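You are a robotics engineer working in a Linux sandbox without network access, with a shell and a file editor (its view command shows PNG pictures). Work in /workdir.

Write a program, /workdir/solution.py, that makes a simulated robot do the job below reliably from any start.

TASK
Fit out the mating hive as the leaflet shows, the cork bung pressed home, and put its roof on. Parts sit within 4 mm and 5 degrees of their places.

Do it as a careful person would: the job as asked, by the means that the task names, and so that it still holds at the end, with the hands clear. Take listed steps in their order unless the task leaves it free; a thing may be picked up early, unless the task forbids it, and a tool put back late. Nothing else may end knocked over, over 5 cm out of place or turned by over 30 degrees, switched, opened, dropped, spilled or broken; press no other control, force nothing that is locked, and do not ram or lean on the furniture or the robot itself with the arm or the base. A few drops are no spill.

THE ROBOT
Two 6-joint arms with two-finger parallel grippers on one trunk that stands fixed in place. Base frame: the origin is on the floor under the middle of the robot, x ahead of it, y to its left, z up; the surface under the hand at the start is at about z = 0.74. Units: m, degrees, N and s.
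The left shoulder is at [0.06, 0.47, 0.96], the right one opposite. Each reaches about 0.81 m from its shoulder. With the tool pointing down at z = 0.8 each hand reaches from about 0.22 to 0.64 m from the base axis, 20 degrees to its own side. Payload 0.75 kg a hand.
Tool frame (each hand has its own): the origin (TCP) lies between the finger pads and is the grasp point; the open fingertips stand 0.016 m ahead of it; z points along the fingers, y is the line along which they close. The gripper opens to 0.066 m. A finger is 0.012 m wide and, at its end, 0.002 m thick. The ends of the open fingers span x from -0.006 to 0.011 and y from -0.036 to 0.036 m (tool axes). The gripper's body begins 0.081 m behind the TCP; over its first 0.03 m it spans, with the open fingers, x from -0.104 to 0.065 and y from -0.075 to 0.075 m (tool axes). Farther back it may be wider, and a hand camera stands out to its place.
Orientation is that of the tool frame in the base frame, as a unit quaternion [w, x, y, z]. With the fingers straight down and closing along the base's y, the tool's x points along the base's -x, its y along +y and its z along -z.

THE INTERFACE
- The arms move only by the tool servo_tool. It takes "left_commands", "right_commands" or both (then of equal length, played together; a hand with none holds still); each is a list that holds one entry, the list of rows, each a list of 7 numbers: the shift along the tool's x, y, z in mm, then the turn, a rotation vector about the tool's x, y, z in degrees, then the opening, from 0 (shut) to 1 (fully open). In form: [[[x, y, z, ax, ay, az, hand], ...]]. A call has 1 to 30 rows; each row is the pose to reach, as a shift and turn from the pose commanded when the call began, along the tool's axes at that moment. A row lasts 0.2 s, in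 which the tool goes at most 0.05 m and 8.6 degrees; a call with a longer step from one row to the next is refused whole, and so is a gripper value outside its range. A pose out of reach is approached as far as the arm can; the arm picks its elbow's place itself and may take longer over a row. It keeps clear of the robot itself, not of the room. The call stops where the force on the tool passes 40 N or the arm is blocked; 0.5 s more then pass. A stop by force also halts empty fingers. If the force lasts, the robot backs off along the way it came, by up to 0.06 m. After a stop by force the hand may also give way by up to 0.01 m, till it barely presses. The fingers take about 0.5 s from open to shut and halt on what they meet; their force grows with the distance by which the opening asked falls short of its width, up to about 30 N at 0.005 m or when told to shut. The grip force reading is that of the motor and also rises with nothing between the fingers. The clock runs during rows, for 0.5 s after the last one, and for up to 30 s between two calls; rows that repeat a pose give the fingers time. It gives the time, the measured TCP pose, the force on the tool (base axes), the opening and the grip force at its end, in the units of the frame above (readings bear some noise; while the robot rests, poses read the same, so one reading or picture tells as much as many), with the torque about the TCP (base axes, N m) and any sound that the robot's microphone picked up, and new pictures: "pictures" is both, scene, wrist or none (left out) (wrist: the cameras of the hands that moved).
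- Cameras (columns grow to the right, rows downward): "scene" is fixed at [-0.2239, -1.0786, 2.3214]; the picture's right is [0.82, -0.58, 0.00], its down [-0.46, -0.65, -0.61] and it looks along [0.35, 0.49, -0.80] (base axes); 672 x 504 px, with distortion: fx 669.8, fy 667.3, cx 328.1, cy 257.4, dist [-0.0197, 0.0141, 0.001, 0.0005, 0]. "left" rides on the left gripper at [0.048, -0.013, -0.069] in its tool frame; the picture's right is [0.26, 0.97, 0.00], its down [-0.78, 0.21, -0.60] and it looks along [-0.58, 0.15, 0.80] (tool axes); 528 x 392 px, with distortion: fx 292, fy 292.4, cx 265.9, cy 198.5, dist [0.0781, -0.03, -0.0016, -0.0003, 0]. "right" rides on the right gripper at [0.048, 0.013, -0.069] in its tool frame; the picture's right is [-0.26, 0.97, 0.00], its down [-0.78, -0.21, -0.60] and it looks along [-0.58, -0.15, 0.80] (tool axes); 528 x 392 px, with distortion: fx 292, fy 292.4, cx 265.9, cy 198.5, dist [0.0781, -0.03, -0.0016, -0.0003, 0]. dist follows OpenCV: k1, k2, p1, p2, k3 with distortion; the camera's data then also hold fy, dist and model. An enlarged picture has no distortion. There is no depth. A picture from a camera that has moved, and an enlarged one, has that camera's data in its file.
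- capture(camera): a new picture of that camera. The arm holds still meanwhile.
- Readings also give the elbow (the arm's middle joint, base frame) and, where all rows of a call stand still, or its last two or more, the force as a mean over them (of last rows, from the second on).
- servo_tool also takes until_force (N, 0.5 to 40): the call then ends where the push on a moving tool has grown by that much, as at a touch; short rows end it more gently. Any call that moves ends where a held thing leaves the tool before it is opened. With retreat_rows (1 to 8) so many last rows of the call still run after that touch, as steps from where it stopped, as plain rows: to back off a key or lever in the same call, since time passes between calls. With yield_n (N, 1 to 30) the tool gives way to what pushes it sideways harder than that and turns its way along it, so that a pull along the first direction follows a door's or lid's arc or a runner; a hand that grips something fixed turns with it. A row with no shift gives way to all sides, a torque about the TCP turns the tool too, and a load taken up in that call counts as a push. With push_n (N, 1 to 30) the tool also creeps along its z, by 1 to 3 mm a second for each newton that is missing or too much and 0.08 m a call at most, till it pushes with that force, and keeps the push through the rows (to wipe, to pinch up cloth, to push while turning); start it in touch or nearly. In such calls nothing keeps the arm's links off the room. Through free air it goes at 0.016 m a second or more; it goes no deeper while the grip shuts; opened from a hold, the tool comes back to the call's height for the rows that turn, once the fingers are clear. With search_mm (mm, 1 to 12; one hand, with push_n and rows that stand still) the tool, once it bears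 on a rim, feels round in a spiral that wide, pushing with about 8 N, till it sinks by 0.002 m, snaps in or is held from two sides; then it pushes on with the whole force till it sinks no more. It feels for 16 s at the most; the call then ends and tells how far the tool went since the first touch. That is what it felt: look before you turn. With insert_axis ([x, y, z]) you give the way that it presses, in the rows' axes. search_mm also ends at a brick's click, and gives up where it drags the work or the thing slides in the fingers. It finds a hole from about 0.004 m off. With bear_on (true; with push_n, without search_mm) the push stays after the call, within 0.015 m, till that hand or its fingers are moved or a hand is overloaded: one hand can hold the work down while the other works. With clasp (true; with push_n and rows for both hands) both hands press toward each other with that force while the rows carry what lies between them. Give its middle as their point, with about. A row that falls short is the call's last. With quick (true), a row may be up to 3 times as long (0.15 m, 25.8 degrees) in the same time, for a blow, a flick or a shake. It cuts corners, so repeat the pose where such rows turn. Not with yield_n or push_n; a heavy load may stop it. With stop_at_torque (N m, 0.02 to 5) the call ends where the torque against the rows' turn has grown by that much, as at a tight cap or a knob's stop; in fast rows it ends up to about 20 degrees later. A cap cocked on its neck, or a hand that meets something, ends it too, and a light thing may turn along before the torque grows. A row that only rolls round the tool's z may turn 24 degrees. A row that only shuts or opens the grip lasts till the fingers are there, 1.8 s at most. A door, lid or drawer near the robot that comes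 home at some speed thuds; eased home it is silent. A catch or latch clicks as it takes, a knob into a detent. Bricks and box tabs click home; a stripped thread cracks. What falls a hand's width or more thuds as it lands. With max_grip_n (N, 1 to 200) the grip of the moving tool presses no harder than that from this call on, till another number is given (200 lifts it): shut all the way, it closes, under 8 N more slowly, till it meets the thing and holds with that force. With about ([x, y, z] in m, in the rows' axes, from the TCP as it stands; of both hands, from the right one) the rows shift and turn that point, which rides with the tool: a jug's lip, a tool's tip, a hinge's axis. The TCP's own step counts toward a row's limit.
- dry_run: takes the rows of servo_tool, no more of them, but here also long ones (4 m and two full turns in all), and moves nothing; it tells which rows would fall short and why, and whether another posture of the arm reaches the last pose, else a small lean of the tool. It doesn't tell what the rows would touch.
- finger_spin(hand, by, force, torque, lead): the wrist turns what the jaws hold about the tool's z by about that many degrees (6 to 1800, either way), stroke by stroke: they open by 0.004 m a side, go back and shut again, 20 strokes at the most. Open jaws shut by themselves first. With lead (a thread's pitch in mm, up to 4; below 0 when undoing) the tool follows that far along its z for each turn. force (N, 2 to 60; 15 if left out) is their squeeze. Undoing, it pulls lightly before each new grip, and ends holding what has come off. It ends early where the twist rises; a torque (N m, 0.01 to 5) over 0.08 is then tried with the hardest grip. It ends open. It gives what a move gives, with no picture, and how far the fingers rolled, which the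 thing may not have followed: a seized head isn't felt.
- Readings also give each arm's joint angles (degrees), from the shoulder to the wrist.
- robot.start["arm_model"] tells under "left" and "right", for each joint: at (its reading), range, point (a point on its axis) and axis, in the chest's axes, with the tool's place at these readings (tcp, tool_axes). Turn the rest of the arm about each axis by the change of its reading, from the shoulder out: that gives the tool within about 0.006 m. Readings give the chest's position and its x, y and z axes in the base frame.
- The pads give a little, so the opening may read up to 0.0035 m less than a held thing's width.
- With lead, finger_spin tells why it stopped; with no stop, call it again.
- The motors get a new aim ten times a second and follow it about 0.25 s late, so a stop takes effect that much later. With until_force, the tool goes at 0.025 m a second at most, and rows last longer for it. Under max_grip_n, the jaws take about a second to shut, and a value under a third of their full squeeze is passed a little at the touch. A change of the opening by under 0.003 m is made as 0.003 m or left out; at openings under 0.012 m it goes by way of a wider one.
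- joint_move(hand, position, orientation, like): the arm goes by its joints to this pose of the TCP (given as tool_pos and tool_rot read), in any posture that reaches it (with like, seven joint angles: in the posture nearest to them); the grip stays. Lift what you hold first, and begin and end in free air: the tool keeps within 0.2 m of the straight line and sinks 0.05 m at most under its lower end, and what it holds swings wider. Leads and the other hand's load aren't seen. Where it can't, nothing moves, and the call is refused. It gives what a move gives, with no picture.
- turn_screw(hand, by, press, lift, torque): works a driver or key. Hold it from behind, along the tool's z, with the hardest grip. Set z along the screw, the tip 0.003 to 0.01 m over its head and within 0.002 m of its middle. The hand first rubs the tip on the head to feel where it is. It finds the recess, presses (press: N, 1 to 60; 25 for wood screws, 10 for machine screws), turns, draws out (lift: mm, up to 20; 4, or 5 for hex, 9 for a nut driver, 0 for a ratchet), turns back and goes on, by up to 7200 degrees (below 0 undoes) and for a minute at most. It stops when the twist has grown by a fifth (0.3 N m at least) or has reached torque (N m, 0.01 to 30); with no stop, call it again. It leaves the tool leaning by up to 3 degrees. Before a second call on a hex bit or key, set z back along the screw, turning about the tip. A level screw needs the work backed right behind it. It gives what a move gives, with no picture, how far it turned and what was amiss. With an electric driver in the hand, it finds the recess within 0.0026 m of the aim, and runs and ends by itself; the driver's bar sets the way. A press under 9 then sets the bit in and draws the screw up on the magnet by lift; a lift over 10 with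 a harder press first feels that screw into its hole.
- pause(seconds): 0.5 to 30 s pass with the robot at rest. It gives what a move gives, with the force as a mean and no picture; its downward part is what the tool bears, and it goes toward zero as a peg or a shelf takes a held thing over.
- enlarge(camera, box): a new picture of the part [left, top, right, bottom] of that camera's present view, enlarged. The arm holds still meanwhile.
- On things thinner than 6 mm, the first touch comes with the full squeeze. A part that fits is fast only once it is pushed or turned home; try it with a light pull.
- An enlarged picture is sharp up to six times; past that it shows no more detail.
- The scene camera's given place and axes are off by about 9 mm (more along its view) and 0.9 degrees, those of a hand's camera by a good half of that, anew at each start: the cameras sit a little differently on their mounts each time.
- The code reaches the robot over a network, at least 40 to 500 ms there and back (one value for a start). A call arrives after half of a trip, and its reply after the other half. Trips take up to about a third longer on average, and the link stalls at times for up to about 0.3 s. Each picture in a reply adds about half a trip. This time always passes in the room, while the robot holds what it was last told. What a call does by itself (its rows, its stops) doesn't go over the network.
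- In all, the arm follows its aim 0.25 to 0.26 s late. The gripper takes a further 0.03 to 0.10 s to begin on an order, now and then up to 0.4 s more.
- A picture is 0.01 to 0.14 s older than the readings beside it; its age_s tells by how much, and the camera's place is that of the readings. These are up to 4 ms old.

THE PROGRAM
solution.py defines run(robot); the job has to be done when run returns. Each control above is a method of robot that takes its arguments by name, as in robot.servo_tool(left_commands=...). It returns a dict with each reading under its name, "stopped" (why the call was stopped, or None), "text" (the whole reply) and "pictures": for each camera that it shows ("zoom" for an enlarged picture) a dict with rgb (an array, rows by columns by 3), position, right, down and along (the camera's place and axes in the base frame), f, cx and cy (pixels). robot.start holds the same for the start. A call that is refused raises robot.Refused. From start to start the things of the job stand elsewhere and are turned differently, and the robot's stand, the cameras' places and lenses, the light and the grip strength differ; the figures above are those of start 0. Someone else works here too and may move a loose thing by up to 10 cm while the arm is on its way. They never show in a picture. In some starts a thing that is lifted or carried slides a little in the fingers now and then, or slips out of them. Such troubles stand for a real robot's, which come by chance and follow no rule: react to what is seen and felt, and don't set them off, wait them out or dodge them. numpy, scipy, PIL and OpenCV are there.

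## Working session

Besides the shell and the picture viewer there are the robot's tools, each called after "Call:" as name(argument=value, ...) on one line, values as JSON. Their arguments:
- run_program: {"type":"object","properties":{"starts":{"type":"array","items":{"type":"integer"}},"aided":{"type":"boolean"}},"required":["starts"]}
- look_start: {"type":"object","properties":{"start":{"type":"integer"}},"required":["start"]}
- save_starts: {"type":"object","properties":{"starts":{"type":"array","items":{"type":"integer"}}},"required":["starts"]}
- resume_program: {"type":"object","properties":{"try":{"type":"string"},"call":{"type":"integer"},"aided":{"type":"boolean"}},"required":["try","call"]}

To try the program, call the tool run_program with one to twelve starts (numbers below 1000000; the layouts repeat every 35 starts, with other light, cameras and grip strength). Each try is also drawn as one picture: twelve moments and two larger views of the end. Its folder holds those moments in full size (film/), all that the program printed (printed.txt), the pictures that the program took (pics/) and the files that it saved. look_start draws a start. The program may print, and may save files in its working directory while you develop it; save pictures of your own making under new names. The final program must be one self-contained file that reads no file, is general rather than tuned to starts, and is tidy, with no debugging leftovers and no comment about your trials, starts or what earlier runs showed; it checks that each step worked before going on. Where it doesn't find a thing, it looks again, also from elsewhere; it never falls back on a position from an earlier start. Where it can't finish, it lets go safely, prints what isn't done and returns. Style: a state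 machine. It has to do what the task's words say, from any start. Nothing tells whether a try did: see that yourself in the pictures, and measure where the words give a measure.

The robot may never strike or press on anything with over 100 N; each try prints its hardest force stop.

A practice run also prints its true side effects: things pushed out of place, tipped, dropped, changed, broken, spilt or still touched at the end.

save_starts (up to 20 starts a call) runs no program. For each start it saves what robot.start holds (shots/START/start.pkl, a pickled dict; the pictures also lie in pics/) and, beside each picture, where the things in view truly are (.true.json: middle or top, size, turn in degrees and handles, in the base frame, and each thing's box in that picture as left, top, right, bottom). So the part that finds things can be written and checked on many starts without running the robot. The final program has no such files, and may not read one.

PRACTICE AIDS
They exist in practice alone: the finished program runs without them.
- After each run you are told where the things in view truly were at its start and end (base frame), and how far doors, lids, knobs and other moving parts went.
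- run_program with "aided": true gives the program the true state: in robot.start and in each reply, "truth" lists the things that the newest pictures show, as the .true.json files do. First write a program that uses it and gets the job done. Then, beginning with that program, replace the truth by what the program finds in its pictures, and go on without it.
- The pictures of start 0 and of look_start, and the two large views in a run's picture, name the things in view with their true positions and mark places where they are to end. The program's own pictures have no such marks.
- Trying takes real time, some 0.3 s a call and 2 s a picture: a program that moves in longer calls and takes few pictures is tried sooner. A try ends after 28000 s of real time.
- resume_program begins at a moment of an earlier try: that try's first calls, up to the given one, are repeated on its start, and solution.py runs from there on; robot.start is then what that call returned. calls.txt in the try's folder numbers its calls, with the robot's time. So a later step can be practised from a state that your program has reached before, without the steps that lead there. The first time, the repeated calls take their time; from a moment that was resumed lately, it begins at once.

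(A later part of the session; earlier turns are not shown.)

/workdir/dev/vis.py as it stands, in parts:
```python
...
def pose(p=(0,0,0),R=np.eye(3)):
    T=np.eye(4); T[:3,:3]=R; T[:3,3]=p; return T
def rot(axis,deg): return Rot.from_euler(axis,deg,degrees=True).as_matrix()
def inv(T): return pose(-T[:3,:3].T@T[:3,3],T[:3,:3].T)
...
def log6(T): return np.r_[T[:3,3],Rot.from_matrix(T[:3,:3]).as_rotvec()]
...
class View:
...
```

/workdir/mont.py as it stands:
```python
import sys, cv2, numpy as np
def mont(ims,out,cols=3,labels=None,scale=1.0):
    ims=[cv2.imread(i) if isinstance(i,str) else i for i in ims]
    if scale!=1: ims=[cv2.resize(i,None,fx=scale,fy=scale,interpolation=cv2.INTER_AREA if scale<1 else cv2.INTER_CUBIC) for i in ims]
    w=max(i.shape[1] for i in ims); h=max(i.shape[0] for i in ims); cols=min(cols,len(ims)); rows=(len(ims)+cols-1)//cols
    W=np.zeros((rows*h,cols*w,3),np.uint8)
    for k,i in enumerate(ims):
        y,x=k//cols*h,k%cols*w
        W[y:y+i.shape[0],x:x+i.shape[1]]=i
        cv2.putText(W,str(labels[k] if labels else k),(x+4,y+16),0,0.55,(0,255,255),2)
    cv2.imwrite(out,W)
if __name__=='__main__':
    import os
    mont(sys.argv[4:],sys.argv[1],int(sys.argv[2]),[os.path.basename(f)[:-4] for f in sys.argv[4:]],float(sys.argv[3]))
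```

Call:
run_program(starts=[1,2,37], aided=true)

```text
start 1: the program crashed; ended at 160 s after 113 calls; force stops 0; side effects: none; picture: runs/009_start1/film.png
truly, at the start (base frame, m): hive box middle [0.55, -0.149, 0.805], turned 175.0 degrees; comb frame middle [0.501, 0.163, 0.814], turned -113.0 degrees; comb frame middle [0.482, 0.117, 0.814], turned -113.0 degrees; comb frame middle [0.463, 0.071, 0.814], turned -113.0 degrees; queen excluder middle [0.444, 0.025, 0.809], turned -113.0 degrees; syrup feeder middle [0.354, -0.18, 0.762], turned -180.0 degrees; feeder float middle [0.453, -0.607, 0.758], turned -138.0 degrees; feeder float middle [0.47, -0.358, 0.758], turned -96.0 degrees; entrance slide middle [0.348, -0.371, 0.744], turned 168.0 degrees; crown board middle [0.52, 0.398, 0.752], turned 60.0 degrees; queen cage middle [0.525, -0.498, 0.773], turned 161.0 degrees; hive roof middle [0.65, -0.437, 0.771], turned -86.0 degrees; cork bung middle [0.336, 0.02, 0.751], turned 8.0 degrees; frame stand middle [0.472, 0.094, 0.802], turned -113.0 degrees
truly, at the end (base frame, m): hive box middle [0.55, -0.149, 0.805], turned 175.0 degrees; comb frame middle [0.501, 0.163, 0.814], turned -113.0 degrees; comb frame middle [0.482, 0.117, 0.814], turned -113.0 degrees; comb frame middle [0.463, 0.071, 0.814], turned -113.0 degrees; queen excluder middle [0.444, 0.025, 0.809], turned -113.0 degrees; syrup feeder middle [0.354, -0.18, 0.762], turned -180.0 degrees; feeder float middle [0.453, -0.607, 0.758], turned -138.0 degrees; feeder float middle [0.47, -0.358, 0.758], turned -96.0 degrees; entrance slide middle [0.348, -0.371, 0.744], turned 168.0 degrees; crown board middle [0.52, 0.398, 0.752], turned 60.0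 degrees; queen cage middle [0.525, -0.498, 0.773], turned 161.0 degrees; hive roof middle [0.65, -0.437, 0.771], turned -86.0 degrees; cork bung middle [0.336, 0.02, 0.751], turned 8.0 degrees; frame stand middle [0.472, 0.094, 0.802], turned -113.0 degrees
Traceback (most recent call last):
  File "solution.py", line 197, in run
    snap('right')
    ~~~~^^^^^^^^^
  File "solution.py", line 193, in snap
    log.append(dict(kind='pic',side=s,pic=list(r['pictures'].values())[0],tag='grip',T=dict((t,ch[t].fk(Q[t])) for t in sides),g=log[-1].get('g') or log[-1]['r']['right_opening']))
                                                                                                                                                     ~~~~~~~^^^^^
KeyError: 'r'

start 2: the program crashed; ended at 154 s after 113 calls; force stops 0; side effects: none; picture: runs/009_start2/film.png
truly, at the start (base frame, m): hive box middle [0.513, -0.158, 0.805], turned -88.0 degrees; comb frame middle [0.417, 0.151, 0.814], turned -85.0 degrees; comb frame middle [0.422, 0.101, 0.814], turned -85.0 degrees; comb frame middle [0.426, 0.051, 0.814], turned -85.0 degrees; queen excluder middle [0.431, 0.002, 0.809], turned -85.0 degrees; syrup feeder middle [0.34, -0.335, 0.762], turned 152.0 degrees; feeder float middle [0.441, -0.364, 0.758], turned -83.0 degrees; feeder float middle [0.429, -0.445, 0.758], turned 58.0 degrees; entrance slide middle [0.643, -0.324, 0.744], turned 31.0 degrees; crown board middle [0.44, 0.308, 0.752], turned -159.0 degrees; queen cage middle [0.384, -0.236, 0.773], turned -39.0 degrees; hive roof middle [0.615, -0.547, 0.771], turned 81.0 degrees; cork bung middle [0.36, -0.108, 0.751], turned -40.0 degrees; frame stand middle [0.424, 0.076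, 0.802], turned -85.0 degrees
truly, at the end (base frame, m): hive box middle [0.513, -0.158, 0.805], turned -88.0 degrees; comb frame middle [0.417, 0.151, 0.814], turned -85.0 degrees; comb frame middle [0.422, 0.101, 0.814], turned -85.0 degrees; comb frame middle [0.426, 0.051, 0.814], turned -85.0 degrees; queen excluder middle [0.431, 0.002, 0.809], turned -85.0 degrees; syrup feeder middle [0.34, -0.335, 0.762], turned 152.0 degrees; feeder float middle [0.441, -0.364, 0.758], turned -83.0 degrees; feeder float middle [0.429, -0.445, 0.758], turned 58.0 degrees; entrance slide middle [0.643, -0.324, 0.744], turned 31.0 degrees; crown board middle [0.44, 0.308, 0.752], turned -159.0 degrees; queen cage middle [0.384, -0.236, 0.773], turned -39.0 degrees; hive roof middle [0.615, -0.547, 0.771], turned 81.0 degrees; cork bung middle [0.36, -0.108, 0.751], turned -40.0 degrees; frame stand middle [0.424, 0.076, 0.802], turned -85.0 degrees
Traceback (most recent call last):
  File "solution.py", line 197, in run
    snap('right')
    ~~~~^^^^^^^^^
  File "solution.py", line 193, in snap
    log.append(dict(kind='pic',side=s,pic=list(r['pictures'].values())[0],tag='grip',T=dict((t,ch[t].fk(Q[t])) for t in sides),g=log[-1].get('g') or log[-1]['r']['right_opening']))
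                                                                                                                                                     ~~~~~~~^^^^^
KeyError: 'r'

start 37: the program crashed; ended at 171 s after 113 calls; force stops 0; side effects: none; picture: runs/009_start37/film.png
truly, at the start (base frame, m): hive box middle [0.513, -0.158, 0.805], turned -88.0 degrees; comb frame middle [0.417, 0.151, 0.814], turned -85.0 degrees; comb frame middle [0.422, 0.101, 0.814], turned -85.0 degrees; comb frame middle [0.426, 0.051, 0.814], turned -85.0 degrees; queen excluder middle [0.431, 0.002, 0.809], turned -85.0 degrees; syrup feeder middle [0.34, -0.335, 0.762], turned 152.0 degrees; feeder float middle [0.441, -0.364, 0.758], turned -83.0 degrees; feeder float middle [0.429, -0.445, 0.758], turned 58.0 degrees; entrance slide middle [0.643, -0.324, 0.744], turned 31.0 degrees; crown board middle [0.44, 0.308, 0.752], turned -159.0 degrees; queen cage middle [0.384, -0.236, 0.773], turned -39.0 degrees; hive roof middle [0.615, -0.547, 0.771], turned 81.0 degrees; cork bung middle [0.36, -0.108, 0.751], turned -40.0 degrees; frame stand middle [0.424, 0.076, 0.802], turned -85.0 degrees
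truly, at the end (base frame, m): hive box middle [0.513, -0.158, 0.805], turned -88.0 degrees; comb frame middle [0.417, 0.151, 0.814], turned -85.0 degrees; comb frame middle [0.422, 0.101, 0.814], turned -85.0 degrees; comb frame middle [0.426, 0.051, 0.814], turned -85.0 degrees; queen excluder middle [0.431, 0.002, 0.809], turned -85.0 degrees; syrup feeder middle [0.34, -0.335, 0.762], turned 152.0 degrees; feeder float middle [0.441, -0.364, 0.758], turned -83.0 degrees; feeder float middle [0.429, -0.445, 0.758], turned 58.0 degrees; entrance slide middle [0.643, -0.324, 0.744], turned 31.0 degrees; crown board middle [0.44, 0.308, 0.752], turned -159.0 degrees; queen cage middle [0.384, -0.236, 0.773], turned -39.0 degrees; hive roof middle [0.615, -0.547, 0.771], turned 81.0 degrees; cork bung middle [0.36, -0.108, 0.751], turned -40.0 degrees; frame stand middle [0.424, 0.076, 0.802], turned -85.0 degrees
Traceback (most recent call last):
  File "solution.py", line 197, in run
    snap('right')
    ~~~~^^^^^^^^^
  File "solution.py", line 193, in snap
    log.append(dict(kind='pic',side=s,pic=list(r['pictures'].values())[0],tag='grip',T=dict((t,ch[t].fk(Q[t])) for t in sides),g=log[-1].get('g') or log[-1]['r']['right_opening']))
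                                                                                                                                                     ~~~~~~~^^^^^
KeyError: 'r'
```

```bash
cd /workdir; python3 mont.py pics/a.png 4 0.8 runs/009_start1/pics/1*.png
```

```text
(no output)
```

View /workdir/pics/a.png

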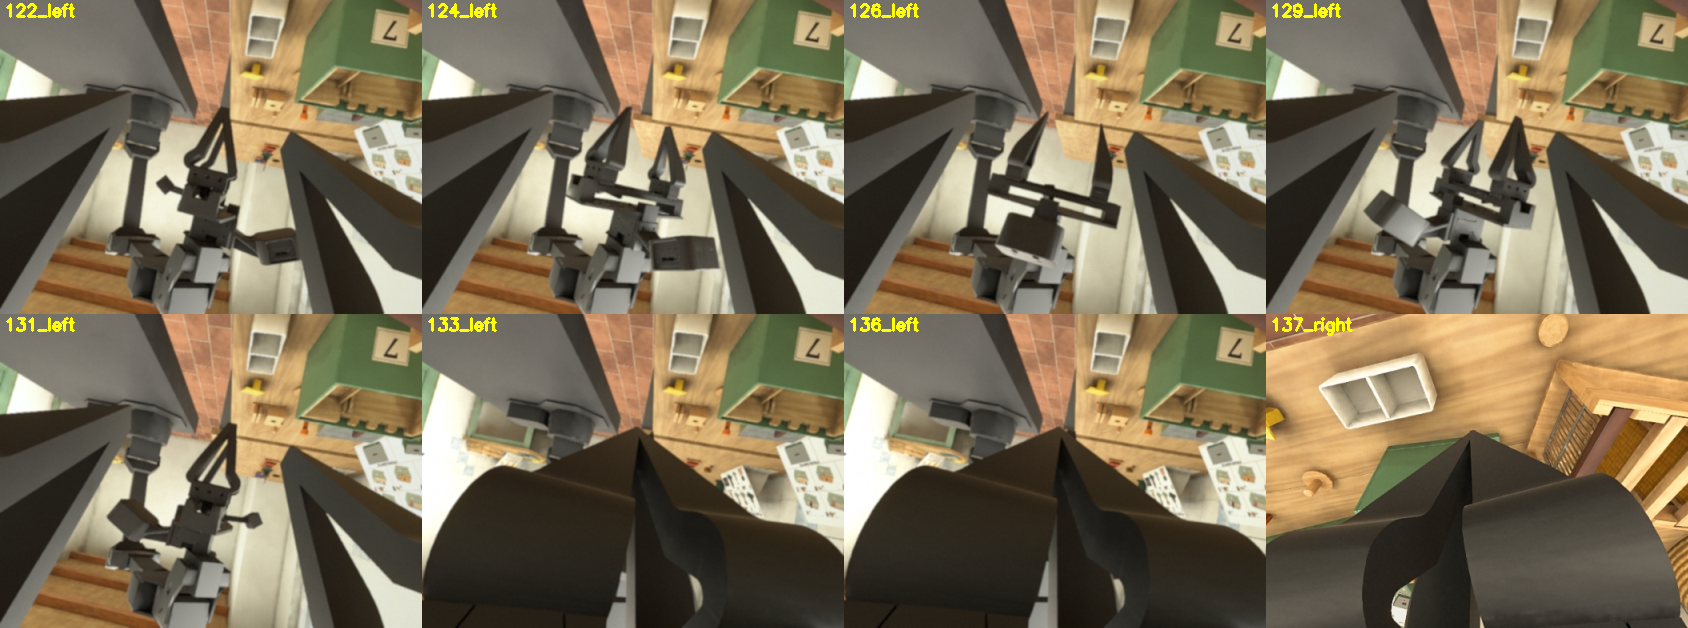

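```bash
cd /workdir; cat > dev/kin2.py <<'EOF'
from vis import *
def q2R(q): return Rot.from_quat([q[1],q[2],q[3],q[0]]).as_matrix()
UPPER,BEND,FORE,HAND=305.8,np.radians(11.22),300.,200.
def Rz(a):
    c,s,o=np.cos(a),np.sin(a),np.zeros_like(a); return np.moveaxis(np.array([[c,-s,o],[s,c,o],[o,o,o+1]]),(0,1),(-2,-1))
def Ry(a):
    c,s,o=np.cos(a),np.sin(a),np.zeros_like(a); return np.moveaxis(np.array([[c,o,s],[o,o+1,o],[-s,o,c]]),(0,1),(-2,-1))
def fk(S,q):
    q=np.asarray(q,float); A=Rz(q[...,0]); B=A@Ry(q[...,1]+q[...,2]); R=B@Rz(q[...,3])@Ry(q[...,4])@Rz(q[...,5])
    T=np.zeros(q.shape[:-1]+(4,4)); T[...,3,3]=1; T[...,:3,:3]=R
    T[...,:3,3]=S+UPPER*(A@Ry(q[...,1]+BEND))[...,2]+FORE*B[...,2]+HAND*R[...,2]
    return T
def ik(S,T):
    R=T[...,:3,:3]; W=T[...,:3,3]-HAND*R[...,2]-S; d=np.linalg.norm(W,axis=-1)
    q1=np.arctan2(W[...,1],W[...,0]); bend=np.arccos(np.clip((d*d-UPPER**2-FORE**2)/(2*UPPER*FORE),-1,1))
    up=np.arccos(W[...,2]/d)-np.arctan2(FORE*np.sin(bend),UPPER+FORE*np.cos(bend))
    M=np.swapaxes(Rz(q1)@Ry(up+bend),-1,-2)@R
    return np.stack([q1,up-BEND,bend+BEND,np.arctan2(M[...,1,2],M[...,0,2]),np.arccos(np.clip(M[...,2,2],-1,1)),np.arctan2(M[...,2,1],-M[...,2,0])],-1),d
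DOWN=np.diag([-1.,1,-1])
EOF
cat > dev/e5.py <<'EOF'
def run(robot):
    log=[]
    try: main(robot,log)
    finally: pickle.dump(log,open('log.pkl','wb'))
def main(robot,log):
    st=robot.start; rng=np.random.default_rng(int(abs(st['left_tool_pos'][0])*1e4))
    sides=['left','right']; S={'left':np.array([60,470,960.]),'right':np.array([60,-470,960.])}
    rd=lambda r,s:pose(np.array(r[s+'_tool_pos'])*1000,q2R(r[s+'_tool_rot']))
    C={s:rd(st,s) for s in sides}; Q={s:ik(S[s],C[s])[0] for s in sides}; G={s:1.0 for s in sides}
    MT={s:inv(C[s])@View(st['pictures'][s]).T for s in sides}
    def go(T,hold=0,n=1,tag=''):
        d={s:log6(inv(C[s])@T[s]) for s in T}
        n=int(max([n]+[np.ceil(np.linalg.norm(x[:3])/30) for x in d.values()]+[np.ceil(np.degrees(np.linalg.norm(x[3:]))/7) for x in d.values()]))
        r=robot.servo_tool(**{s+'_commands':[[[*map(float,d[s][:3]*k/n),*map(float,np.degrees(d[s][3:])*k/n),G[s]] for k in list(range(1,n+1))+[n]*hold]] for s in T})
        for s in T:
            C[s]=T[s]; q0=Q[s]; Q[s]=ik(S[s],rd(r,s))[0]
            log.append(dict(kind='go',side=s,q=Q[s],q0=q0,qc=ik(S[s],T[s])[0],n=n,hold=hold,tag=tag,r=r))
    def jgo(s,T):
        a,b=ik(S[s],C[s])[0],ik(S[s],T)[0]; n=int(np.abs(b-a).max()/.9)+1
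        for k in range(1,n+1): go({s:fk(S[s],a+(b-a)*k/n)},tag='j')
    D=DOWN
    for x,y,z,yaw,lean in [(330,250,1000,-30,0),(450,250,980,-20,0),(560,300,960,-10,15),(580,250,980,-20,30),(350,450,950,0,0),(450,500,940,30,0),(400,180,1050,-60,20)]:
        base={s:pose([x,y*m,z],rot('z',yaw*m)@rot('y',-lean)@D) for s,m in zip(sides,(1,-1))}
        go(base,tag='big'); qb=dict(Q)
        for k in range(12):
            amp=np.radians([.6,2.2,1.9,.7,1.4,.7])
            go({s:fk(S[s],Q[s]+(qb[s]-Q[s])*.3+amp*rng.uniform(-1,1,6)*(1.5 if k%2 else .9)) for s in sides},n=1+k%3,tag='small')
        go(dict(C),hold=8,tag='hold')
    def snap(s,box=None,tag='grip',thing=None):
        r=robot.capture(camera=s) if box is None else robot.enlarge(camera=s,box=box)
        log.append(dict(kind='pic',side=s,pic=list(r['pictures'].values())[0],tag=tag,T=dict((t,fk(S[t],Q[t])) for t in sides),g=dict(G),thing=thing))
    TL=pose([330,130,1030],rot('z',-105)@rot('y',-45)@D)
    for yaw,g in [(0,1),(45,1),(90,1),(135,1),(180,1),(90,0),(0,.4)]:
        G['right']=g
        go({'left':TL,'right':pose([330,-70,980],rot('z',yaw)@D)},hold=3); snap('left',[100,110,420,350]); 
        if yaw in(0,90): snap('left',[185,120,345,240])
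        if g<1 or yaw==0: snap('right',tag='own')
    G['right']=1.
    go({'left':pose([300,450,1080],D),'right':pose([300,-450,1080],D)})
    done=set()
    for t in st['truth']:
        if t['name'] in done or t['name'] in('hive box','leaflet','comb frame','queen excluder'): continue
        done.add(t['name']); c=np.array(t['centre'])*1000; s='left' if c[1]>0 else 'right'; big=max(t['size'])>.15; used=[]
        for el in (42,65,50) if big else (40,62):
            best=None
            for az in range(-120,130,15):
                u=rot('z',az)@rot('y',el)@[1,0,0]; r=rot('z',az)@[0,1,0]; Rc=np.c_[r,np.cross(u,r),u]
                T=pose(c-u*(400 if big else 330),Rc@rot('x',-8))@inv(MT[s]); q,d=ik(S[s],T); q=np.degrees(q)
                if 300<d<570 and 25<q[4]<115 and abs(q[3])<70 and abs(q[5])<130 and -60<q[1] and abs(q[0])<80 and T[2,3]>900:
                    sc=min([abs(az-a) for a in used]+[90])-abs(q[5])*.1
                    if best is None or sc>best[0]: best=(sc,az,T)
            if best is None: continue
            used.append(best[1]); jgo(s,best[2]); w=292*max(max(t['size'])*1000*(1.35 if big else 1.6),100)/(400 if big else 330)
            snap(s,[int(266-w/2),int(157-w*3/8),int(266+w/2),int(157+w*3/8)],t['name'],t)
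EOF
(echo "import pickle"; cat dev/vis.py; tail -n +2 dev/kin2.py; cat dev/e5.py) > solution.py
python3 - <<'EOF'
import sys,pickle; sys.path[:0]=['dev']
from kin2 import *
for e in pickle.load(open('runs/008_start4/log.pkl','rb'))[1:30:4]:
    r=e['r']; T=pose(np.array(r['right_tool_pos'])*1000,q2R(r['right_tool_rot'])); q,d=ik(np.array([60,-470,960]),T); print(np.degrees(q).round(1),r['right_joint angles'],np.abs(fk(np.array([60,-470,960]),q)-T).max())
EOF
```

```text
[ 48.   11.7  85.5  -0.5  82.5 -11.5] [47.9, 11.6, 0.0, 85.6, -0.4, 82.4, -11.6] 2.842170943040401e-14
[ 47.8  10.7  99.9  -0.9  58.1 -11.4] [47.9, 10.7, 0.0, 100.0, -0.9, 58.0, -11.5] 3.410605131648481e-13
[ 47.2  35.4  53.1  -8.8 100.7 -58.6] [47.2, 35.4, 0.0, 53.1, -8.9, 100.7, -58.6] 2.842170943040401e-14
[  40.1   50.    22.4   -2.   105.6 -134.8] [40.2, 50.0, 0.0, 22.4, -2.1, 105.6, -134.9] 5.684341886080802e-14
[ 47.1  24.9  74.9  -0.   81.6 -12.8] [47.1, 24.9, 0.0, 74.9, 0.0, 81.6, -12.8] 2.842170943040401e-14
[54.4 32.9 55.   2.6 92.3 69. ] [54.4, 32.9, 0.0, 55.1, 2.6, 92.2, 69.1] 5.684341886080802e-14
[ 62.1  18.1  85.5 -11.2  72.6  50.2] [62.1, 18.1, 0.0, 85.5, -11.3, 72.5, 50.2] 2.842170943040401e-14
[ 47.2  40.   32.6   0.4 124.6 -12.6] [47.2, 39.9, 0.0, 32.7, 0.5, 124.5, -12.6] 5.684341886080802e-14
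```

Call:
run_program(starts=[8,11], aided=true)

```text
start 8: the program ran to its end; ended at 295 s after 205 calls; force stops 0; side effects: none; picture: runs/010_start8/film.png
truly, at the start (base frame, m): hive box middle [0.478, -0.057, 0.805], turned -91.0 degrees; comb frame middle [0.49, 0.266, 0.814], turned -90.0 degrees; comb frame middle [0.49, 0.216, 0.814], turned -90.0 degrees; comb frame middle [0.49, 0.166, 0.814], turned -90.0 degrees; queen excluder middle [0.49, 0.116, 0.809], turned -90.0 degrees; syrup feeder middle [0.32, -0.25, 0.762], turned -112.0 degrees; feeder float middle [0.312, -0.37, 0.758], turned 134.0 degrees; feeder float middle [0.442, -0.401, 0.758], turned 24.0 degrees; entrance slide middle [0.319, -0.575, 0.753], turned -129.0 degrees; crown board middle [0.383, 0.382, 0.752], turned 3.0 degrees; queen cage middle [0.456, -0.512, 0.773], turned -120.0 degrees; hive roof middle [0.583, -0.352, 0.771], turned 85.0 degrees; cork bung middle [0.347, -0.04, 0.751], turned 79.0 degrees; frame stand middle [0.49, 0.191, 0.802], turned -90.0 degrees; slotted block middle [0.33, -0.465, 0.757], turned -92.0 degrees
truly, at the end (base frame, m): hive box middle [0.478, -0.057, 0.805], turned -91.0 degrees; comb frame middle [0.49, 0.266, 0.814], turned -90.0 degrees; comb frame middle [0.49, 0.216, 0.814], turned -90.0 degrees; comb frame middle [0.49, 0.166, 0.814], turned -90.0 degrees; queen excluder middle [0.49, 0.116, 0.809], turned -90.0 degrees; syrup feeder middle [0.32, -0.25, 0.762], turned -112.0 degrees; feeder float middle [0.312, -0.37, 0.758], turned 134.0 degrees; feeder float middle [0.442, -0.401, 0.758], turned 24.0 degrees; entrance slide middle [0.319, -0.575, 0.753], turned -129.0 degrees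; crown board middle [0.383, 0.382, 0.752], turned 3.0 degrees; queen cage middle [0.456, -0.512, 0.773], turned -120.0 degrees; hive roof middle [0.583, -0.352, 0.771], turned 85.0 degrees; cork bung middle [0.347, -0.04, 0.751], turned 79.0 degrees; slotted block middle [0.33, -0.465, 0.757], turned -92.0 degrees; frame stand middle [0.49, 0.191, 0.802], turned -90.0 degrees

start 11: the program ran to its end; ended at 301 s after 195 calls; force stops 0; side effects: none; picture: runs/010_start11/film.png
truly, at the start (base frame, m): hive box middle [0.638, -0.115, 0.805], turned 11.0 degrees; comb frame middle [0.472, 0.228, 0.814], turned -96.0 degrees; comb frame middle [0.467, 0.179, 0.814], turned -96.0 degrees; comb frame middle [0.461, 0.129, 0.814], turned -96.0 degrees; queen excluder middle [0.456, 0.079, 0.809], turned -96.0 degrees; syrup feeder middle [0.389, -0.156, 0.762], turned 4.0 degrees; feeder float middle [0.381, -0.373, 0.758], turned 85.0 degrees; feeder float middle [0.449, -0.283, 0.758], turned -76.0 degrees; entrance slide middle [0.332, -0.293, 0.744], turned -74.0 degrees; crown board middle [0.543, 0.383, 0.752], turned 26.0 degrees; queen cage middle [0.452, -0.108, 0.773], turned -119.0 degrees; hive roof middle [0.633, -0.399, 0.771], turned 70.0 degrees; cork bung middle [0.419, -0.042, 0.751], turned 143.0 degrees; frame stand middle [0.464, 0.154, 0.802], turned -96.0 degrees; slotted block middle [0.405, -0.455, 0.757], turned -90.0 degrees
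truly, at the end (base frame, m): hive box middle [0.638, -0.115, 0.805], turned 11.0 degrees; comb frame middle [0.472, 0.228, 0.814], turned -96.0 degrees; comb frame middle [0.467, 0.179, 0.814], turned -96.0 degrees; comb frame middle [0.461, 0.129, 0.814], turned -96.0 degrees; queen excluder middle [0.456, 0.079, 0.809], turned -96.0 degrees; syrup feeder middle [0.389, -0.156, 0.762], turned 4.0 degrees; feeder float middle [0.381, -0.373, 0.758], turned 85.0 degrees; feeder float middle [0.449, -0.283, 0.758], turned -76.0 degrees; entrance slide middle [0.332, -0.293, 0.744], turned -74.0 degrees; crown board middle [0.543, 0.383, 0.752], turned 26.0 degrees; queen cage middle [0.452, -0.108, 0.773], turned -119.0 degrees; hive roof middle [0.633, -0.399, 0.771], turned 70.0 degrees; cork bung middle [0.419, -0.042, 0.751], turned 143.0 degrees; slotted block middle [0.405, -0.455, 0.757], turned -90.0 degrees; frame stand middle [0.464, 0.154, 0.802], turned -96.0 degrees
```

```bash
cd /workdir && ls && ls dev runs
```

```text
dev
mont.py
pics
runs
shots
show2.py
show_truth.py
showtag.py
solution.py
start0
dev:
c1.py
c2.py
c3.py
c4.py
c5.py
e1.py
e2.py
e3.py
e4.py
e5.py
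fit008.pkl
geo.py
kin.py
kin2.py
lib0.py
vis.py

runs:
002_start0
003_start0
004_start1
006_start4
007_start11
007_start15
007_start8
008_start39
008_start4
009_start1
009_start2
009_start37
010_start11
010_start8
```

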